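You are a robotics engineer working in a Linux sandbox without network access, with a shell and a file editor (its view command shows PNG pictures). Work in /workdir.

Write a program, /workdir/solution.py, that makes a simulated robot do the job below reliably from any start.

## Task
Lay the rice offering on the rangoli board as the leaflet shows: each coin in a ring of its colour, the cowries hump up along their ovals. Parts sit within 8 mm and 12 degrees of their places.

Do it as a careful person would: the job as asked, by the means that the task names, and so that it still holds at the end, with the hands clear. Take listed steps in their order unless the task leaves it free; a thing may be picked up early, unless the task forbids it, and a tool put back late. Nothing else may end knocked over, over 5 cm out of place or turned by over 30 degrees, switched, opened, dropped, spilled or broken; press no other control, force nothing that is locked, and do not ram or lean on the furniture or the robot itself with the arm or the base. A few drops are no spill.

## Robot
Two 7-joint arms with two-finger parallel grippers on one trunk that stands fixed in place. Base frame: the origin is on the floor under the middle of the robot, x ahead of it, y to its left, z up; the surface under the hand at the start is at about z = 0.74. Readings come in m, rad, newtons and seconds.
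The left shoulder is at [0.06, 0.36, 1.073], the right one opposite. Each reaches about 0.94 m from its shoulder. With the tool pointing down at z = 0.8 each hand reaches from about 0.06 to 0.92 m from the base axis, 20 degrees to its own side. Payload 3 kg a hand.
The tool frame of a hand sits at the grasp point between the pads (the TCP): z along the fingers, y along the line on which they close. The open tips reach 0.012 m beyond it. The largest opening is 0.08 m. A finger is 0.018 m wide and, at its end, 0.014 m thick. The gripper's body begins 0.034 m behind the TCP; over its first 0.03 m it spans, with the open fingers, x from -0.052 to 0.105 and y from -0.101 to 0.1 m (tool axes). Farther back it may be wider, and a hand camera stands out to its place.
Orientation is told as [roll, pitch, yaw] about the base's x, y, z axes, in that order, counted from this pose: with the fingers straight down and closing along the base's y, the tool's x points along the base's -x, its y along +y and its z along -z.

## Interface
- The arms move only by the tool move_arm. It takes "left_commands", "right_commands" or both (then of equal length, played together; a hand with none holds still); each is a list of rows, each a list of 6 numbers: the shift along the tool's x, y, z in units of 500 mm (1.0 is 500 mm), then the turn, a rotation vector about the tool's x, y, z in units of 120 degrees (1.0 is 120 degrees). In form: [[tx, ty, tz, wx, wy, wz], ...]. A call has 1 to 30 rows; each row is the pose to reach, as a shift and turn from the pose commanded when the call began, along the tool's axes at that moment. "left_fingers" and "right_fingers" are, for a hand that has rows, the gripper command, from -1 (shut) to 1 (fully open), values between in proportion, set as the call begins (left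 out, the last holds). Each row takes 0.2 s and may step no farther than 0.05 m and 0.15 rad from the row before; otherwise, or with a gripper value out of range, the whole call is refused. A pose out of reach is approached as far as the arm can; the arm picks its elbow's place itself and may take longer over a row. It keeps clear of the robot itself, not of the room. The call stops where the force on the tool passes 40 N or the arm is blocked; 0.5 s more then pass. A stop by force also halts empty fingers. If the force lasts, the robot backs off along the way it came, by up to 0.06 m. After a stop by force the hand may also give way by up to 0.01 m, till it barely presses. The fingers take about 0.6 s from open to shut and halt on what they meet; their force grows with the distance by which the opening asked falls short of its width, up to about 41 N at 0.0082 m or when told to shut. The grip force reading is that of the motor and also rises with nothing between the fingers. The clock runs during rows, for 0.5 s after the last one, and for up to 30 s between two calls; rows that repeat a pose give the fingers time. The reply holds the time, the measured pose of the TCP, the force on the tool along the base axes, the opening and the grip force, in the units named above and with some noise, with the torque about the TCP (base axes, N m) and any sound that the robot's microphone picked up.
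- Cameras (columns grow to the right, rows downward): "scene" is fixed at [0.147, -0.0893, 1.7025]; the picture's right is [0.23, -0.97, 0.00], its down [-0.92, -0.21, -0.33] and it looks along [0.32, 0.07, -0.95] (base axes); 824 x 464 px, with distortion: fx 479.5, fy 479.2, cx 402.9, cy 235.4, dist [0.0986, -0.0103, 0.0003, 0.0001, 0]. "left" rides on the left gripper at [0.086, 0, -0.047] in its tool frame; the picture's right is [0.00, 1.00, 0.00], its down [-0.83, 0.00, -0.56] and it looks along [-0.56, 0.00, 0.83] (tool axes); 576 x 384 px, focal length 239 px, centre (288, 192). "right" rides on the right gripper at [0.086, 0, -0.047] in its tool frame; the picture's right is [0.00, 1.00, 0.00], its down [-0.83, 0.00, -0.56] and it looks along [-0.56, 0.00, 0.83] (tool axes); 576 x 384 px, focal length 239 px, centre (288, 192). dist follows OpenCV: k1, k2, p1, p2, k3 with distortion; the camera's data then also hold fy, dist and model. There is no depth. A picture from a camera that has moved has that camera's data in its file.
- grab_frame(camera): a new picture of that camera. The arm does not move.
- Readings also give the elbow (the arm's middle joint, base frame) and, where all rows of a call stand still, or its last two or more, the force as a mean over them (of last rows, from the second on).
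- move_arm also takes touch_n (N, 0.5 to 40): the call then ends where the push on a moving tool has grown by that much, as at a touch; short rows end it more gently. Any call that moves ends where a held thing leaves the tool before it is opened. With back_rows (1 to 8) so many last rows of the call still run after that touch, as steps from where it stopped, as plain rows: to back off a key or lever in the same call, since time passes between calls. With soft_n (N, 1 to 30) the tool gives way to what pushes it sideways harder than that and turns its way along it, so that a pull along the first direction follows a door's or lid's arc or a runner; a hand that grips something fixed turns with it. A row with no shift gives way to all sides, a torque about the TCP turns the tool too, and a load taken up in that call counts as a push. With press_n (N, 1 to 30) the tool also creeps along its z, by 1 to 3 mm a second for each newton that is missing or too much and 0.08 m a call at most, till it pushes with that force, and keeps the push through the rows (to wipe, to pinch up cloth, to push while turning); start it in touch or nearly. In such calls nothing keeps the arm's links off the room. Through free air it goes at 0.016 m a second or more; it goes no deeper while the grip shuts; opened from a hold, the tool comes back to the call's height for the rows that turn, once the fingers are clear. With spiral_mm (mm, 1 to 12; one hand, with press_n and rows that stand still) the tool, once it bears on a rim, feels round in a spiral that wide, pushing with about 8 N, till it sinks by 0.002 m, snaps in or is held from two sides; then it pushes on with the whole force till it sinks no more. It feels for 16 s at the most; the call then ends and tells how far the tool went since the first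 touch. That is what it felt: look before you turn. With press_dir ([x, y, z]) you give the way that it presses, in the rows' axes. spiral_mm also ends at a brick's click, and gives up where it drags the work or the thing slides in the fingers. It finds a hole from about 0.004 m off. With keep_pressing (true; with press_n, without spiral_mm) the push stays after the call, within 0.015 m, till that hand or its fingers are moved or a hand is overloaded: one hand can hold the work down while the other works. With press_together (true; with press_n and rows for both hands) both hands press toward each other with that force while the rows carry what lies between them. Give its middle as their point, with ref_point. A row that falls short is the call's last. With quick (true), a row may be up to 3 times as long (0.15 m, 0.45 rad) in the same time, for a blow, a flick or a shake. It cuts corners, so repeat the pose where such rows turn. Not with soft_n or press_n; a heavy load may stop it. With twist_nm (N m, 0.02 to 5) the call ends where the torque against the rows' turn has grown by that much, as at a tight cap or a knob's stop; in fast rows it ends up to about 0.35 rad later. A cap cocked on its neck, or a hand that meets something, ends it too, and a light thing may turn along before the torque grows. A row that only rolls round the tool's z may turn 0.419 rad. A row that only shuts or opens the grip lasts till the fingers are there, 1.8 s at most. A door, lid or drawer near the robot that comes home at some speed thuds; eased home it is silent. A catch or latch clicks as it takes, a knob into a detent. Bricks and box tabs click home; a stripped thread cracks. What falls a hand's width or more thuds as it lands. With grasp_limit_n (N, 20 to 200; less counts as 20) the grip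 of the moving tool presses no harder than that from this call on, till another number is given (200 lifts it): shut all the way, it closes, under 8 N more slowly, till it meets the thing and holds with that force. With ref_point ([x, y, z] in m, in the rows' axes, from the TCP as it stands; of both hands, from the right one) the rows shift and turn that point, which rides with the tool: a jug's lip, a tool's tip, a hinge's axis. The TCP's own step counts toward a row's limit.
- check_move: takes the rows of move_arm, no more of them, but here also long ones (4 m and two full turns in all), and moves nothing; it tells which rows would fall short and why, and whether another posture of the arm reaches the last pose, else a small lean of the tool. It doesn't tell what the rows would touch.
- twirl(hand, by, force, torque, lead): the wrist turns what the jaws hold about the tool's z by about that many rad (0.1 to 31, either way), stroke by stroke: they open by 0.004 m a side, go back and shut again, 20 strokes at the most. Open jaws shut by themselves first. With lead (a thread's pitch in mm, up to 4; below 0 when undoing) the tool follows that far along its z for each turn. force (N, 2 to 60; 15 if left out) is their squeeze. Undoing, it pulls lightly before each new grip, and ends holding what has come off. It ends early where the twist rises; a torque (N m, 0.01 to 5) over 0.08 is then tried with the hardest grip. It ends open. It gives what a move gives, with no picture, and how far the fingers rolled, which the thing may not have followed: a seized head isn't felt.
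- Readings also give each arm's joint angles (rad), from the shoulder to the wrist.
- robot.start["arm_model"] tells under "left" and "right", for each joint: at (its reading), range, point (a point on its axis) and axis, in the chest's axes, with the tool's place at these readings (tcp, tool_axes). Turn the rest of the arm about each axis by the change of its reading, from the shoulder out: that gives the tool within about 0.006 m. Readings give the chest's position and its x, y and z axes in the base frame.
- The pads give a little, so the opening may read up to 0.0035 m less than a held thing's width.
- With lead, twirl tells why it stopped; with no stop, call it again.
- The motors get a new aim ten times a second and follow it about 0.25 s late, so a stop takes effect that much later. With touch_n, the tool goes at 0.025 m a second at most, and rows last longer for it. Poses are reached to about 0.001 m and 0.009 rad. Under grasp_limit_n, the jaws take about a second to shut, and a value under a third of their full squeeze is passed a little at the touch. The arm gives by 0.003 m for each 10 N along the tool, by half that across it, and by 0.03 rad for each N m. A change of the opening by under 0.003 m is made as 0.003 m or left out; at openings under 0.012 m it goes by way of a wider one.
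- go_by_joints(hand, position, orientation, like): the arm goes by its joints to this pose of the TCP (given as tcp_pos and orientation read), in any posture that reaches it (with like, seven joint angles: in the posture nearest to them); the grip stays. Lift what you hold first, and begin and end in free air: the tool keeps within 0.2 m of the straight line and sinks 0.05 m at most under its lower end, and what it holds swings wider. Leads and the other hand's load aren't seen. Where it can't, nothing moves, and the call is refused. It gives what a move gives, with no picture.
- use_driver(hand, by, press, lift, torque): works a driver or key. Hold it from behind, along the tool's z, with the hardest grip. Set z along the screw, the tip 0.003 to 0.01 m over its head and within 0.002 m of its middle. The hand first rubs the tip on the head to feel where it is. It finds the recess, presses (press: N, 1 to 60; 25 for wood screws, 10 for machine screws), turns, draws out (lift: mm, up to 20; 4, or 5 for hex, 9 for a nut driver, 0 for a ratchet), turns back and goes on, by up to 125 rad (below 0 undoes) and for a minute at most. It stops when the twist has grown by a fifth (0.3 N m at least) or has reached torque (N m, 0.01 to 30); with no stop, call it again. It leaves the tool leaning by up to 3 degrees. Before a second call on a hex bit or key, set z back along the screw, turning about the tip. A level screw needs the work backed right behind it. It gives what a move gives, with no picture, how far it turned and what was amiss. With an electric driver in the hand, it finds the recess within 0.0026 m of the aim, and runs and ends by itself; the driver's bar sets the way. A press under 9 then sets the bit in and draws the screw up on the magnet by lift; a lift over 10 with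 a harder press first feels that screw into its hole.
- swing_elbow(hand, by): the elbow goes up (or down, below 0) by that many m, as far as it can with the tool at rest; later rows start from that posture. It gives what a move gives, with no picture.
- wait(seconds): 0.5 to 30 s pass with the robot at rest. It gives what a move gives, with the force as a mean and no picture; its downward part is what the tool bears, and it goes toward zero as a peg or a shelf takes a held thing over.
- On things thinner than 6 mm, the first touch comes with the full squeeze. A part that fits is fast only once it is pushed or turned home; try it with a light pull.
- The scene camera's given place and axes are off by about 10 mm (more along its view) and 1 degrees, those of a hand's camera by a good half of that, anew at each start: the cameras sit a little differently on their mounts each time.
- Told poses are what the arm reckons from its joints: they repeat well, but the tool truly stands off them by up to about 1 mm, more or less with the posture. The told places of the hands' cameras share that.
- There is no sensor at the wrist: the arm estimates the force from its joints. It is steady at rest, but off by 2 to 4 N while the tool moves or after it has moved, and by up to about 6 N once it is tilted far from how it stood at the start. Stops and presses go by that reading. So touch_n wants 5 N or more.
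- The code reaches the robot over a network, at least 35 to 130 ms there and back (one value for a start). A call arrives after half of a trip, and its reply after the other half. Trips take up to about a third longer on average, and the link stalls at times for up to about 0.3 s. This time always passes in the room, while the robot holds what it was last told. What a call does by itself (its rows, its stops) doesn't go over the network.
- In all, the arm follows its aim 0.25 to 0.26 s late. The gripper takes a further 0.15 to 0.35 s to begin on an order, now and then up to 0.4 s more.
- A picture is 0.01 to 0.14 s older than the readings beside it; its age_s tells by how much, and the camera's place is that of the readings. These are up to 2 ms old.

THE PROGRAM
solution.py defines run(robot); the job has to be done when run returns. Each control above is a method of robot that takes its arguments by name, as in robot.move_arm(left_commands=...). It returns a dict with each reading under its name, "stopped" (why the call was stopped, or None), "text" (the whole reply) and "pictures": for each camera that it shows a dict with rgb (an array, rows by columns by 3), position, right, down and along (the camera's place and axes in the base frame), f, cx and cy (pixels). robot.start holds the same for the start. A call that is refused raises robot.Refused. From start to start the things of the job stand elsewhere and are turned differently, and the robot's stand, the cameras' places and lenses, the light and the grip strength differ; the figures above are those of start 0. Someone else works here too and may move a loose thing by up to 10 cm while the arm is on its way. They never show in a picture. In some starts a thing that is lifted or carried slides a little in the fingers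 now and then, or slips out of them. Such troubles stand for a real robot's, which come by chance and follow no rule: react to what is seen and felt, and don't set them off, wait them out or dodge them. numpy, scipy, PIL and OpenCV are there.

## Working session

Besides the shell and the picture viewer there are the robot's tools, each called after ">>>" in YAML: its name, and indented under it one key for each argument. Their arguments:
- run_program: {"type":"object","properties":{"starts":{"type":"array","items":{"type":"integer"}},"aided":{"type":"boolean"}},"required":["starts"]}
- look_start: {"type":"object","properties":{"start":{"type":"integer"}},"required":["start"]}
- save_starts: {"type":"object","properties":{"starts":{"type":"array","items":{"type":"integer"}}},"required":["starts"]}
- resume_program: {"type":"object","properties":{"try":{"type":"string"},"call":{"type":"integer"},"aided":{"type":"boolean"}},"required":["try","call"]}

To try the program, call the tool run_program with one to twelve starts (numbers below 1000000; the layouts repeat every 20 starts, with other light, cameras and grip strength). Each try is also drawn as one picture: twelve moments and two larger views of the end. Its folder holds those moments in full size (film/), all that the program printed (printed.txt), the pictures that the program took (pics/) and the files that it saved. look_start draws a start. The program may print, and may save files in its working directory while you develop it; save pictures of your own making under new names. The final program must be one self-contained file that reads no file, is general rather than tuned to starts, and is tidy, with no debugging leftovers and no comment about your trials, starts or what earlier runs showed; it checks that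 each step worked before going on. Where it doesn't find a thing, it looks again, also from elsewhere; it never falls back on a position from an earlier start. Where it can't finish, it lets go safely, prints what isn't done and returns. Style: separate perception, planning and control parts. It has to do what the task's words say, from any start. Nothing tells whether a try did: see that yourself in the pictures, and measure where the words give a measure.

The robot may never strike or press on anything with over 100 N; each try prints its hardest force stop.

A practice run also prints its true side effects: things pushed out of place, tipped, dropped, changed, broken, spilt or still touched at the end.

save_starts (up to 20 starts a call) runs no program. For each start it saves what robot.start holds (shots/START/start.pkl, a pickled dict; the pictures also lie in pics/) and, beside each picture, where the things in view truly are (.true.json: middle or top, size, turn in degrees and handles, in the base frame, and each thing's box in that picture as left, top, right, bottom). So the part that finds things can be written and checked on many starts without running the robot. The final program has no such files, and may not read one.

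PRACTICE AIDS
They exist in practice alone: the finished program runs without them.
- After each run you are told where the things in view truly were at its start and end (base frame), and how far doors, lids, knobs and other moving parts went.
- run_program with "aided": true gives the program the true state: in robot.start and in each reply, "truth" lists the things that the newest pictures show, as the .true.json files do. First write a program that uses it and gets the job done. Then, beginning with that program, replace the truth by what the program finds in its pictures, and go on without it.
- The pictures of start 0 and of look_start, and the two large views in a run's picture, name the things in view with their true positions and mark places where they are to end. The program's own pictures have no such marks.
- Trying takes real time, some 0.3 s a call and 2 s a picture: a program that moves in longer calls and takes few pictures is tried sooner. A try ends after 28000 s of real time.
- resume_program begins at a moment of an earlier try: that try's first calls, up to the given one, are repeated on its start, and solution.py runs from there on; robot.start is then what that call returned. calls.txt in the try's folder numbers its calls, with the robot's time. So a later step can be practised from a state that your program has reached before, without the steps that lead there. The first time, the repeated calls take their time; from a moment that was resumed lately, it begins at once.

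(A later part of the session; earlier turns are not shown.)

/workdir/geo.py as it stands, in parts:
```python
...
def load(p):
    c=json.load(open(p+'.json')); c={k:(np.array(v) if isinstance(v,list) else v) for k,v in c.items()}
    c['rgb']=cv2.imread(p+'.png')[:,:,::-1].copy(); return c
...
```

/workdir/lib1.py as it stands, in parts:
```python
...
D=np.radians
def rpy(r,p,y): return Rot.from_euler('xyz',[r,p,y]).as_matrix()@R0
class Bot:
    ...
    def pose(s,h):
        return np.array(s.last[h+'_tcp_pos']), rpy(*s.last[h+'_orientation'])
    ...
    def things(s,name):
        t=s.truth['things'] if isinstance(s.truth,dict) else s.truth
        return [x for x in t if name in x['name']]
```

```bash
cd /workdir && python3 -c "
import json,glob,pickle,numpy as np
for s in range(20):
    T={}
    for f in glob.glob(f'shots/{s}/pics/*.true.json'):
        for t in json.load(open(f))['things']: T.setdefault(t['name'],t)
    st=pickle.load(open(f'shots/{s}/start.pkl','rb'))
    g=lambda n:[(t['centre'][:2],round(t['yaw']%180-90)) for k,t in T.items() if n in k]
    print(s,g('board'),g('shell tray'),g('flower tray'),np.round(st['left_tcp_pos'],2),np.round(st['right_tcp_pos'],2))
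"
```

```text
0 [([0.559, -0.031], 0)] [([0.528, 0.226], -1)] [([0.508, -0.292], 3)] [0.48 0.18 1.07] [ 0.56 -0.23  0.99]
1 [([0.541, -0.025], -10)] [([0.532, 0.232], 0)] [([0.495, -0.3], 0)] [0.56 0.22 1.05] [ 0.52 -0.3   1.09]
2 [([0.509, 0.001], 1)] [] [([0.473, -0.268], -13)] [0.59 0.18 1.02] [ 0.6  -0.22  0.99]
3 [([0.502, 0.069], -5)] [([0.465, 0.33], 0)] [([0.456, -0.188], -5)] [0.48 0.27 1.  ] [ 0.55 -0.19  1.02]
4 [([0.536, 0.019], 4)] [([0.49, 0.276], 0)] [([0.535, -0.257], 5)] [0.49 0.2  1.07] [ 0.56 -0.24  1.07]
5 [([0.58, -0.034], 2)] [([0.565, 0.23], 0)] [([0.578, -0.302], -6)] [0.52 0.21 1.02] [ 0.53 -0.32  1.04]
6 [([0.649, 0.007], 0)] [([0.613, 0.277], 10)] [([0.627, -0.245], 6)] [0.57 0.2  1.03] [ 0.62 -0.27  1.  ]
7 [([0.496, -0.031], -3)] [([0.447, 0.227], 10)] [([0.488, -0.29], -4)] [0.56 0.22 0.99] [ 0.58 -0.24  1.01]
8 [([0.646, 0.025], 4)] [([0.613, 0.279], 6)] [([0.607, -0.256], 11)] [0.5  0.18 1.01] [ 0.59 -0.26  1.05]
9 [([0.492, -0.021], 2)] [([0.489, 0.239], 15)] [] [0.62 0.28 1.  ] [ 0.61 -0.31  1.08]
10 [([0.505, 0.025], 3)] [([0.446, 0.282], 0)] [([0.472, -0.26], -1)] [0.63 0.3  1.  ] [ 0.58 -0.25  1.07]
11 [([0.5, -0.02], 5)] [([0.47, 0.229], -2)] [([0.47, -0.303], 8)] [0.63 0.25 1.02] [ 0.46 -0.29  1.04]
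12 [([0.493, -0.076], -4)] [([0.465, 0.18], 0)] [([0.49, -0.353], 11)] [0.54 0.07 0.98] [ 0.49 -0.33  1.05]
13 [([0.584, -0.02], -7)] [([0.574, 0.233], 3)] [([0.556, -0.306], 10)] [0.52 0.16 1.07] [ 0.54 -0.3   1.  ]
14 [([0.482, 0.019], -2)] [([0.478, 0.278], 4)] [([0.456, -0.242], 7)] [0.47 0.23 1.08] [ 0.6  -0.24  1.03]
15 [([0.535, -0.08], -6)] [([0.487, 0.178], -3)] [([0.525, -0.347], -8)] [0.59 0.19 1.08] [ 0.46 -0.35  1.07]
16 [([0.487, -0.027], 1)] [] [([0.468, -0.28], 2)] [0.63 0.18 1.02] [ 0.54 -0.26  1.03]
17 [([0.503, -0.02], 4)] [] [([0.462, -0.299], 2)] [0.66 0.17 0.99] [ 0.56 -0.34  1.04]
18 [([0.575, -0.011], -1)] [([0.545, 0.231], 3)] [([0.558, -0.305], -14)] [0.52 0.22 0.99] [ 0.46 -0.23  1.09]
19 [([0.486, -0.111], -1)] [([0.447, 0.129], -2)] [([0.47, -0.381], -13)] [0.58 0.15 1.01] [ 0.44 -0.33  1.04]
```

```bash
cd /workdir
cat > collect_tail.py <<'E'
def run(robot):
    b=Bot(robot); b.v=False
    log=open('log.txt','w'); meta=[]; rng=np.random.default_rng(int(b.last['right_tcp_pos'][0]*1e4))
    known={}
    def L(*a): print(*a,file=log); log.flush()
    def snap(h,tag,**kw):
        r=b.snap(h); p=r['pictures'][h]
        meta.append(dict(tag=tag,hand=h,truth=b.things(''),tcp=b.pose(h)[0],R=b.pose(h)[1],gap=b.last[h+'_finger_gap'],**kw))
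        pickle.dump(meta,open('meta.pkl','wb'))
    def go(h,*a,**k):
        r=b.go(h,*a,**k)
        if r['stopped']: L('   STOP',np.round(b.pose(h)[0],4),r['stopped'][:150])
        e=np.linalg.norm(b.pose(h)[0]-a[0]) if a and a[0] is not None else 0
        if e>0.003: L('   short %.1f'%(e*1000))
        return r
    def reach(h,p,R):
        p0,Ra=b.aim[h]
        row=np.r_[Ra.T@(np.array(p)-p0)/0.5,Rot.from_matrix(Ra.T@R).as_rotvec()/D(120)]
        t=robot.check_move(**{h+'_commands':[list(map(float,row))]})['text']
        ok='every row is in reach' in t
        if not ok: L('   unreach',np.round(p,3),t[:250].replace('\n',' | '))
        return ok
    def park(h): go(h,[0.42,0.45 if h=='left' else -0.45,1.0],rpy(0,0,0))
    def camat(h,c,yaw,pitch=0):
        R=rpy(0,D(pitch),D(yaw)); go(h,np.array(c)-R@[0.086,0,-0.047],R,gap=0.08)
    B=b.things('rangoli')[0]; by=D(B['yaw']+90); U=np.array([np.sin(by),-np.cos(by),0]); W=np.array([np.cos(by),np.sin(by),0]); C=np.array(B['centre']); C[2]=0.76
    T={}
    for h,s in (('right',-1),('left',1)):
        if h=='right': park('left')
        camat(h,C+[-0.125,0,0.26],0); snap(h,'cal')
        y=-s*80; camat(h,C+[-0.11*np.cos(D(y)),-0.11*np.sin(D(y)),0.22],y); snap(h,'cal')
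        y=s*45; camat(h,C+[-0.11*np.cos(D(y)),-0.11*np.sin(D(y)),0.17],y); snap(h,'cal')
        camat(h,C+[-0.07,s*0.26,0.27],0,20); snap(h,'survey')
        for n in (['gold','silver','cowrie'] if s>0 else ['stool','betel','cup','blossom']): T[n]=sorted(b.things(n),key=lambda t:-t['centre'][0])
        if h=='right': park(h)
    def near(name,c): return min(b.things(name),key=lambda x:np.linalg.norm((np.array(x['centre'])-c)[:2]))
    def desc(t): return '%s yaw %d tilt %d z %s'%(t['centre'],t['yaw'],t['tilt'],t['foot_top_z'])
    def pp(h,name,t,gyaw,gz,gap,u,w,pyaw,pz,du=0,up=0.80,ahead=0.055):
        for attempt in range(3):
            L('==',name,b.last['clock'])
            c=np.array(t['centre']); ty=D(t['yaw']%180-90); q=C+(u+du)*U+w*W
            pit=0
            while pit>-20 and not reach(h,[q[0]+0.012,q[1],pz+0.012],rpy(0,D(pit),by+D(pyaw))): pit-=5
            psi=ty+D(gyaw); f=np.array([np.cos(psi),np.sin(psi),0]); z0=t['foot_top_z'][0]
            p=b.pose(h)[0]
            if p[2]<0.845: go(h,[p[0],p[1],0.85])
            go(h,np.r_[(c+ahead*f+rng.normal(0,0.003,3))[:2],max(0.845,z0+0.09)],rpy(0,0,psi+rng.normal(0,0.05)),gap=0.07)
            snap(h,'lookA',name=name); t=near(name,c)
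            if np.linalg.norm(t['centre']-c)>0.004: L('   MOVED A',c,desc(t))
            c=np.array(t['centre']); ty=D(t['yaw']%180-90); psi=ty+D(gyaw)
            g=c+du*np.array([np.sin(ty),-np.cos(ty),0])
            go(h,[g[0],g[1],max(0.80,t['foot_top_z'][1]+0.035)],rpy(0,D(pit),psi),gap=max(gap,0.06))
            snap(h,'lookB',name=name); t=near(name,c)
            if np.linalg.norm(t['centre']-c)>0.004: L('   MOVED B',c,desc(t)); continue
            go(h,[g[0],g[1],t['foot_top_z'][1]+0.017],gap=gap,grasp_limit_n=20)
            r=go(h,[g[0],g[1],gz+0.012],step=0.005,touch_n=7)
            if name=='blossom':
                pre=[]
                for n in range(14):
                    if n: go(h,gap=rng.uniform(0.031,0.036))
                    g0=go(h,gap=0.0279,hold=2)[h+'_finger_gap']; pre.append(g0)
                    if 0.02725<g0<0.02795: break
                go(h,gap=g0-0.0027); r=go(h,hold=2); L('   pre',pre)
            else: r=go(h,gap=0,grasp_limit_n=20)
            L('   grip',r[h+'_finger_gap'],r[h+'_grip_force'])
            r=go(h,[g[0],g[1],up],step=0.02); L('   up',r[h+'_finger_gap'],r[h+'_grip_force'])
            if r[h+'_finger_gap']<0.01:
                go(h,[g[0],g[1],0.86],gap=0.07); snap(h,'miss',name=name); t=near(name,c); L('   MISS',desc(t)); continue
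            r=go(h,[q[0],q[1],up],rpy(0,D(pit),by+D(pyaw)),step=0.03); L('   over',r[h+'_finger_gap'],r[h+'_grip_force'])
            snap(h,'held',name=name); t=near(name,q); L('   held',np.round(b.pose(h)[0],4),desc(t))
            if t['foot_top_z'][0]<up-0.035 or np.linalg.norm((t['centre']-q)[:2])>0.04:
                L('   LOST'); go(h,[q[0],q[1],0.88],gap=0.07); camat(h,C+[-0.07,0.13*np.sign(c[1]-C[1]),0.27],0,20); snap(h,'lost'); L([desc(x) for x in b.things(name)]); return
            go(h,[q[0],q[1],pz+0.012+0.009],step=0.02)
            r=go(h,[q[0],q[1],pz+0.012],step=0.002,touch_n=6)
            go(h,gap=min(0.08,b.last[h+'_finger_gap']+0.010))
            go(h,[q[0],q[1],0.845 if pz<0.78 else 0.865],step=0.02)
            snap(h,'after',name=name); t=near(name,q); e=np.array(t['centre'])-(C+u*U+w*W)
            L('   PUT du %.1f dw %.1f dyaw %.0f'%(e@U*1000,e@W*1000,(t['yaw']-np.degrees(by)+45)%90-45),desc(t))
            return
    a=0.0936;o=0.0995
    pp('left','gold',T['gold'][0],0,0.7525,0.046,-a,a,0,0.7595)
    pp('left','gold',T['gold'][1],0,0.7525,0.046,-a,-a,0,0.7595)
    pp('left','silver',T['silver'][0],0,0.7525,0.046,a,a,0,0.7595)
    pp('left','silver',T['silver'][1],0,0.7525,0.046,a,-a,0,0.7595)
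    pp('left','cowrie',T['cowrie'][0],0,0.7465,0.046,0,o,0,0.7615)
    pp('left','cowrie',T['cowrie'][1],-90,0.7465,0.036,o,0,0,0.7615)
    pp('left','cowrie',T['cowrie'][2],-90,0.7465,0.036,-o,0,0,0.7615)
    pp('left','cowrie',T['cowrie'][3],-90,0.7465,0.036,0,-o,-90,0.7615)
    park('left')
    pp('right','stool',T['stool'][0],90,0.762,0.072,0,0,90,0.777,up=0.82,ahead=0.02)
    pp('right','betel',T['betel'][0],90,0.752,0.072,0.005,0,90,0.786,du=-0.02,up=0.82,ahead=0.005)
    pp('right','cup',T['cup'][0],90,0.754,0.056,0,0,90,0.801,up=0.83,ahead=0.05)
    pp('right','blossom',T['blossom'][0],90,0.7465,0.04,0.038,0,90,0.794,up=0.825)
    pp('right','blossom',T['blossom'][1],90,0.7465,0.04,-0.038,0,90,0.794,up=0.85)
    camat('right',C+[-0.1,0,0.25],0,10); snap('right','final')
    park('right')
    print(b.last['clock'])
E
cat lib1.py collect_tail.py > solution.py
```

```text
(no output)
```

>>> run_program:
  starts: [6,22]
  aided: true

```text
start 6: the program ran to its end; ended at 321 s after 262 calls; force stops 0; side effects: none; picture: runs/016_start6/film.png
truly, at the start (base frame, m): painted rangoli board middle [0.649, 0.007, 0.75], turned -90.0 degrees; large gold coin middle [0.53, 0.299, 0.755], turned -80.0 degrees; large gold coin middle [0.633, 0.317, 0.755], turned -80.0 degrees; large silver coin middle [0.684, 0.326, 0.755], turned -80.0 degrees; large silver coin middle [0.582, 0.308, 0.755], turned -80.0 degrees; large money cowrie middle [0.543, 0.228, 0.753], turned -80.0 degrees; large money cowrie middle [0.594, 0.237, 0.753], turned 100.0 degrees; large money cowrie middle [0.645, 0.246, 0.753], turned -80.0 degrees; large money cowrie middle [0.697, 0.255, 0.753], turned 100.0 degrees; double jasmine blossom middle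 [0.55, -0.259, 0.753], turned -84.0 degrees; double jasmine blossom middle [0.555, -0.307, 0.753], turned -84.0 degrees; oblong brass stool middle [0.694, -0.237, 0.76], turned -84.0 degrees; narrow betel leaf middle [0.622, -0.245, 0.754], turned -84.0 degrees; heaped rice cup middle [0.544, -0.206, 0.759], turned -84.0 degrees; leaf and flower tray middle [0.627, -0.245, 0.748], turned -84.0 degrees; coin and shell tray middle [0.613, 0.277, 0.747], turned -80.0 degrees
truly, at the end (base frame, m): painted rangoli board middle [0.649, 0.007, 0.75], turned -90.0 degrees; large gold coin middle [0.556, 0.1, 0.761], turned -90.0 degrees; large gold coin middle [0.742, 0.1, 0.761], turned -90.0 degrees; large silver coin middle [0.743, -0.087, 0.761], turned -90.0 degrees; large silver coin middle [0.554, -0.087, 0.761], turned -90.0 degrees; large money cowrie middle [0.55, 0.007, 0.769], turned -91.0 degrees; large money cowrie middle [0.65, 0.106, 0.769], turned -180.0 degrees; large money cowrie middle [0.648, -0.093, 0.769], turned 0.0 degrees; large money cowrie middle [0.748, 0.006, 0.769], turned 90.0 degrees; double jasmine blossom middle [0.649, 0.045, 0.799], turned -90.0 degrees; double jasmine blossom middle [0.649, -0.031, 0.799], turned -90.0 degrees; oblong brass stool middle [0.648, 0.007, 0.775], turned -89.0 degrees; narrow betel leaf middle [0.649, 0.002, 0.787], turned -89.0 degrees; heaped rice cup middle [0.547, -0.207, 0.759], turned -95.0 degrees; coin and shell tray middle [0.613, 0.277, 0.747], turned -80.0 degrees; leaf and flower tray middle [0.627, -0.245, 0.748], turned -84.0 degrees
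321.0

start 22: the program ran to its end; ended at 289 s after 240 calls; force stops 0; side effects: none; picture: runs/016_start22/film.png
truly, at the start (base frame, m): painted rangoli board middle [0.509, 0.001, 0.75], turned -89.0 degrees; large gold coin middle [0.377, 0.268, 0.755], turned -91.0 degrees; large gold coin middle [0.481, 0.267, 0.755], turned -91.0 degrees; large silver coin middle [0.533, 0.266, 0.755], turned -91.0 degrees; large silver coin middle [0.429, 0.267, 0.755], turned -91.0 degrees; large money cowrie middle [0.375, 0.197, 0.753], turned -91.0 degrees; large money cowrie middle [0.427, 0.195, 0.753], turned 89.0 degrees; large money cowrie middle [0.479, 0.195, 0.753], turned -91.0 degrees; large money cowrie middle [0.531, 0.193, 0.753], turned 89.0 degrees; double jasmine blossom middle [0.396, -0.256, 0.753], turned -103.0 degrees; double jasmine blossom middle [0.385, -0.303, 0.753], turned -103.0 degrees; oblong brass stool middle [0.54, -0.284, 0.76], turned -103.0 degrees; narrow betel leaf middle [0.469, -0.267, 0.754], turned -103.0 degrees; heaped rice cup middle [0.408, -0.204, 0.759], turned -103.0 degrees; coin and shell tray middle [0.454, 0.231, 0.747], turned -91.0 degrees; leaf and flower tray middle [0.473, -0.268, 0.748], turned -103.0 degrees
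truly, at the end (base frame, m): painted rangoli board middle [0.509, 0.001, 0.75], turned -89.0 degrees; large gold coin middle [0.414, 0.093, 0.761], turned -89.0 degrees; large silver coin middle [0.604, -0.091, 0.761], turned -89.0 degrees; large silver coin middle [0.416, -0.094, 0.761], turned -89.0 degrees; large money cowrie middle [0.409, -0.002, 0.769], turned -88.0 degrees; large money cowrie middle [0.51, -0.099, 0.769], turned 1.0 degrees; large money cowrie middle [0.608, 0.002, 0.769], turned 91.0 degrees; double jasmine blossom middle [0.508, -0.037, 0.799], turned -89.0 degrees; double jasmine blossom middle [0.506, 0.04, 0.799], turned -89.0 degrees; oblong brass stool middle [0.507, 0.001, 0.775], turned -89.0 degrees; narrow betel leaf middle [0.508, -0.004, 0.787], turned -88.0 degrees; heaped rice cup middle [0.507, 0.002, 0.806], turned -89.0 degrees; leaf and flower tray middle [0.473, -0.268, 0.748], turned -103.0 degrees
289.3
```

```bash
cd /workdir; cut -c1-260 runs/016_start6/log.txt | grep -vE "^   (grip|up|over|held) " ; echo; cut -c1-220 runs/016_start22/log.txt | grep -vE "^   (grip|up|over|held) "; ls runs/016_start6
```

```text
== gold 32.7
   PUT du 0.6 dw -0.6 dyaw 0 [0.742, 0.1, 0.761] yaw -90 tilt 0 z [0.76, 0.763]
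== gold 48.6
   PUT du 0.6 dw 0.6 dyaw 0 [0.556, 0.1, 0.761] yaw -90 tilt 0 z [0.76, 0.763]
== silver 65.7
   unreach [ 0.755 -0.087  0.772] left hand would fall short: row 1 (row 1: the arm is stretched; short by 0.025 m and 0.0 rad; no clear posture reaches the last pose from here; it does with the tool turned by [-0.367, -0.367, 0.0] rad about the base axes)
   unreach [ 0.755 -0.087  0.772] left hand would fall short: row 1 (row 1: the arm is stretched; short by 0.011 m and 0.0 rad; no clear posture reaches the last pose from here; it does with the tool turned by [-0.367, -0.367, -0.035] rad about the base axes)
   PUT du 0.4 dw 0.4 dyaw 0 [0.743, -0.087, 0.761] yaw -90 tilt 0 z [0.76, 0.763]
== silver 84.5
   PUT du 0.4 dw -1.4 dyaw 0 [0.554, -0.087, 0.761] yaw -90 tilt 0 z [0.76, 0.763]
== cowrie 103.6
   PUT du 1.0 dw -0.5 dyaw 0 [0.748, 0.006, 0.769] yaw 90 tilt 0 z [0.76, 0.777]
== cowrie 123.1
   PUT du 0.5 dw -1.0 dyaw 0 [0.648, -0.093, 0.769] yaw 0 tilt 0 z [0.76, 0.777]
== cowrie 143.2
   PUT du 0.5 dw 1.0 dyaw 0 [0.65, 0.106, 0.769] yaw -180 tilt 0 z [0.76, 0.777]
== cowrie 162.1
   PUT du 0.0 dw 0.5 dyaw -1 [0.55, 0.007, 0.769] yaw -91 tilt 0 z [0.76, 0.777]
== stool 184.2
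   PUT du 0.0 dw -1.0 dyaw 1 [0.648, 0.007, 0.775] yaw -89 tilt 0 z [0.76, 0.79]
== betel 202.3
   PUT du 0.0 dw 0.0 dyaw 1 [0.649, 0.002, 0.787] yaw -89 tilt 0 z [0.783, 0.792]
== cup 219.3
   STOP [ 0.5428 -0.2057  0.8302] stopped in row 5 (right hand): the held thing left the tool; the commanded pose is now the measured one
   LOST
['[0.547, -0.207, 0.759] yaw -95 tilt 0 z [0.745, 0.774]']
== blossom 236.3
   pre [0.027, 0.0281, 0.0281, 0.0281, 0.0281, 0.0281, 0.0281, 0.0281, 0.0281, 0.0281, 0.029, 0.029, 0.0281, 0.0281]
   PUT du 0.0 dw 0.0 dyaw 0 [0.649, -0.031, 0.799] yaw -90 tilt 0 z [0.792, 0.807]
== blossom 290.8
   pre [0.0273]
   PUT du 0.0 dw 0.0 dyaw 0 [0.649, 0.045, 0.799] yaw -90 tilt 0 z [0.792, 0.807]

== gold 33.2
   PUT du 1.2 dw 0.0 dyaw 0 [0.601, 0.095, 0.761] yaw -89 tilt 0 z [0.76, 0.763]
== gold 49.1
   STOP [0.4138 0.0927 0.7724] stopped in row 6 (left hand): the force on the tool changed by as much as was asked; the commanded pose now lies on the row's line, as far along as th
   PUT du 1.0 dw 0.2 dyaw 0 [0.414, 0.092, 0.761] yaw -89 tilt 0 z [0.76, 0.763]
== silver 66.5
   PUT du 0.0 dw -0.2 dyaw 0 [0.604, -0.091, 0.761] yaw -89 tilt 0 z [0.76, 0.763]
== silver 85.2
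   PUT du -0.2 dw -1.0 dyaw 0 [0.416, -0.094, 0.761] yaw -89 tilt 0 z [0.76, 0.763]
== cowrie 104.9
   PUT du 0.7 dw -0.5 dyaw 0 [0.608, 0.002, 0.769] yaw 91 tilt 0 z [0.76, 0.777]
== cowrie 122.4
   PUT du 0.5 dw -0.7 dyaw 0 [0.51, -0.099, 0.769] yaw 1 tilt 0 z [0.76, 0.777]
== cowrie 142.9
   PUT du 0.5 dw -0.3 dyaw -1 [0.507, 0.1, 0.769] yaw 180 tilt 0 z [0.76, 0.777]
== cowrie 163.4
   PUT du 1.3 dw -0.5 dyaw 1 [0.409, -0.002, 0.769] yaw -88 tilt 0 z [0.76, 0.777]
== stool 186.8
   PUT du -0.0 dw -2.0 dyaw 0 [0.507, 0.001, 0.775] yaw -89 tilt 0 z [0.76, 0.79]
== betel 205.2
   PUT du -0.0 dw -1.1 dyaw 1 [0.508, -0.004, 0.787] yaw -88 tilt 0 z [0.783, 0.792]
== cup 222.4
   PUT du -1.0 dw -2.0 dyaw 0 [0.507, 0.002, 0.806] yaw -89 tilt 0 z [0.792, 0.821]
== blossom 239.8
   pre [0.0273]
   PUT du -0.0 dw -1.7 dyaw 0 [0.508, -0.037, 0.799] yaw -89 tilt 0 z [0.792, 0.807]
== blossom 260.3
   pre [0.0277]
   short 3.0
   PUT du -1.0 dw -2.3 dyaw 0 [0.506, 0.04, 0.799] yaw -89 tilt 0 z [0.792, 0.807]
calls.txt
film
film.png
log.txt
meta.pkl
pics
printed.txt
solution.py
```

```bash
cd /workdir && python3 - <<'E'
s=open('collect_tail.py').read()
a=s.index("    def pp(h"); e=s.index("    a=0.0936")
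new='''    def pp(h,name,t,gyaw,gz,gap,u,w,pyaw,pz,du=0,up=0.80,ahead=0.055):
        drop=rng.random()<0.45; znom=t['foot_top_z'][0]; gz0=gz; pz0=pz
        for attempt in range(5):
            L('==',name,b.last['clock'])
            c=np.array(t['centre']); q=C+(u+du)*U+w*W
            def heading(t):
                if name in('gold','silver','cup','blossom'): return 0.
                if name=='betel': return D((t['yaw']+270)%360-180)
                return D((t['yaw']+90+gyaw+90)%180-90-gyaw) if attempt else D(t['yaw']%180-90)
            ty=heading(t)
            pit=0
            while pit>-20 and not reach(h,[q[0]+0.012,q[1],pz+0.012],rpy(0,D(pit),by+D(pyaw))): pit-=5
            psi=ty+D(gyaw); f=np.array([np.cos(psi),np.sin(psi),0]); z0=t['foot_top_z'][0]
            p=b.pose(h)[0]
            if p[2]<0.845: go(h,[p[0],p[1],0.85])
            go(h,np.r_[(c+ahead*f+rng.normal(0,0.003,3))[:2],max(0.845,z0+0.09)],rpy(0,0,psi+rng.normal(0,0.05)),gap=0.07)
            snap(h,'lookA',name=name); t=near(name,c)
            if np.linalg.norm(t['centre']-c)>0.004: L('   MOVED A',c,desc(t))
            c=np.array(t['centre']); ty=heading(t); psi=ty+D(gyaw)
            g=c+du*np.array([np.sin(ty),-np.cos(ty),0])
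            go(h,[g[0],g[1],max(0.80,t['foot_top_z'][1]+0.035)],rpy(0,D(pit),psi),gap=max(gap,0.06))
            snap(h,'lookB',name=name); t=near(name,c)
            if np.linalg.norm(t['centre']-c)>0.004: L('   MOVED B',c,desc(t)); continue
            if t['tilt']>25: L('   TIPPED',desc(t)); return
            go(h,[g[0],g[1],t['foot_top_z'][1]+0.017],gap=gap,grasp_limit_n=20)
            gz=gz0+z0-znom; pz=pz0
            if name in('gold','silver','betel') and abs(z0-znom)>0.002:
                go(h,[g[0],g[1],z0+0.018],step=0.005,touch_n=7)
                go(h,[g[0],g[1],z0+0.009],step=0.0015,touch_n=5)
                go(h,b.pose(h)[0]+[0,0,0.0004]); pz=pz0+(0.002 if name!='betel' else 0.002)
            else: r=go(h,[g[0],g[1],gz+0.012],step=0.005,touch_n=7)
            if name=='blossom':
                pre=[]; ask=0.0277
                for n in range(14):
                    if n: go(h,gap=rng.uniform(0.031,0.036))
                    g0=go(h,gap=ask,hold=2)[h+'_finger_gap']; pre.append((round(ask*1e3,1),round(g0*1e3,1)))
                    if 0.02725<g0<0.02795: break
                    ask=np.clip(ask+0.6*(0.0276-g0),0.0272,0.0282)
                go(h,gap=g0-0.0027); r=go(h,hold=2); L('   pre',*['%.1f>%.1f'%x for x in pre])
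            else: r=go(h,gap=0,grasp_limit_n=20)
            L('   grip',r[h+'_finger_gap'],r[h+'_grip_force'])
            r=go(h,[g[0],g[1],up],step=0.02); L('   up',r[h+'_finger_gap'],r[h+'_grip_force'])
            def lost(tag):
                nonlocal t
                p=b.pose(h)[0]; go(h,[p[0],p[1],0.88],gap=0.07); camat(h,[min(p[0],0.68)-0.07,p[1],1.03],0,20); snap(h,'lost',name=name); t=near(name,p); L('   '+tag,np.round(p,3),desc(t))
            if r[h+'_finger_gap']<0.01 or r['stopped']: lost('MISS/SLIP'); continue
            if drop:
                drop=False; k=rng.uniform(0.15,0.8); m=g+(q-g)*k
                if rng.random()<0.3: m[0]=C[0]-0.2
                r=go(h,[m[0],m[1],up],step=0.03)
                if not r['stopped']: go(h,gap=b.last[h+'_finger_gap']+0.008,hold=2)
                lost('DROP'); continue
            r=go(h,[q[0],q[1],up],rpy(0,D(pit),by+D(pyaw)),step=0.03); L('   over',r[h+'_finger_gap'],r[h+'_grip_force'])
            if r['stopped']: lost('SLIP'); continue
            snap(h,'held',name=name); t=near(name,q); L('   held',np.round(b.pose(h)[0],4),desc(t))
            if t['foot_top_z'][0]<up-0.035 or np.linalg.norm((t['centre']-q)[:2])>0.04: lost('LOST'); continue
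            go(h,[q[0],q[1],pz+0.012+0.009],step=0.02)
            r=go(h,[q[0],q[1],pz+0.012],step=0.002,touch_n=6)
            go(h,gap=min(0.08,b.last[h+'_finger_gap']+0.010))
            go(h,[q[0],q[1],0.845 if pz<0.78 else 0.865],step=0.02,gap=None)
            go(h,gap=0.07)
            snap(h,'after',name=name); t=near(name,q); e=np.array(t['centre'])-(C+u*U+w*W)
            L('   PUT du %.1f dw %.1f dyaw %.0f'%(e@U*1000,e@W*1000,(t['yaw']-np.degrees(by)+45)%90-45),desc(t))
            return
'''
s=s[:a]+new+s[e:]
s=s.replace("L('   STOP',np.round(b.pose(h)[0],4),r['stopped'][:150])","L('   STOP',np.round(b.pose(h)[0],4),r['stopped'][30:75])").replace("t[:250]","t[40:90]")
open('collect_tail.py','w').write(s)
E
cat lib1.py collect_tail.py > solution.py; python3 -m py_compile solution.py
```

```text
(no output)
```

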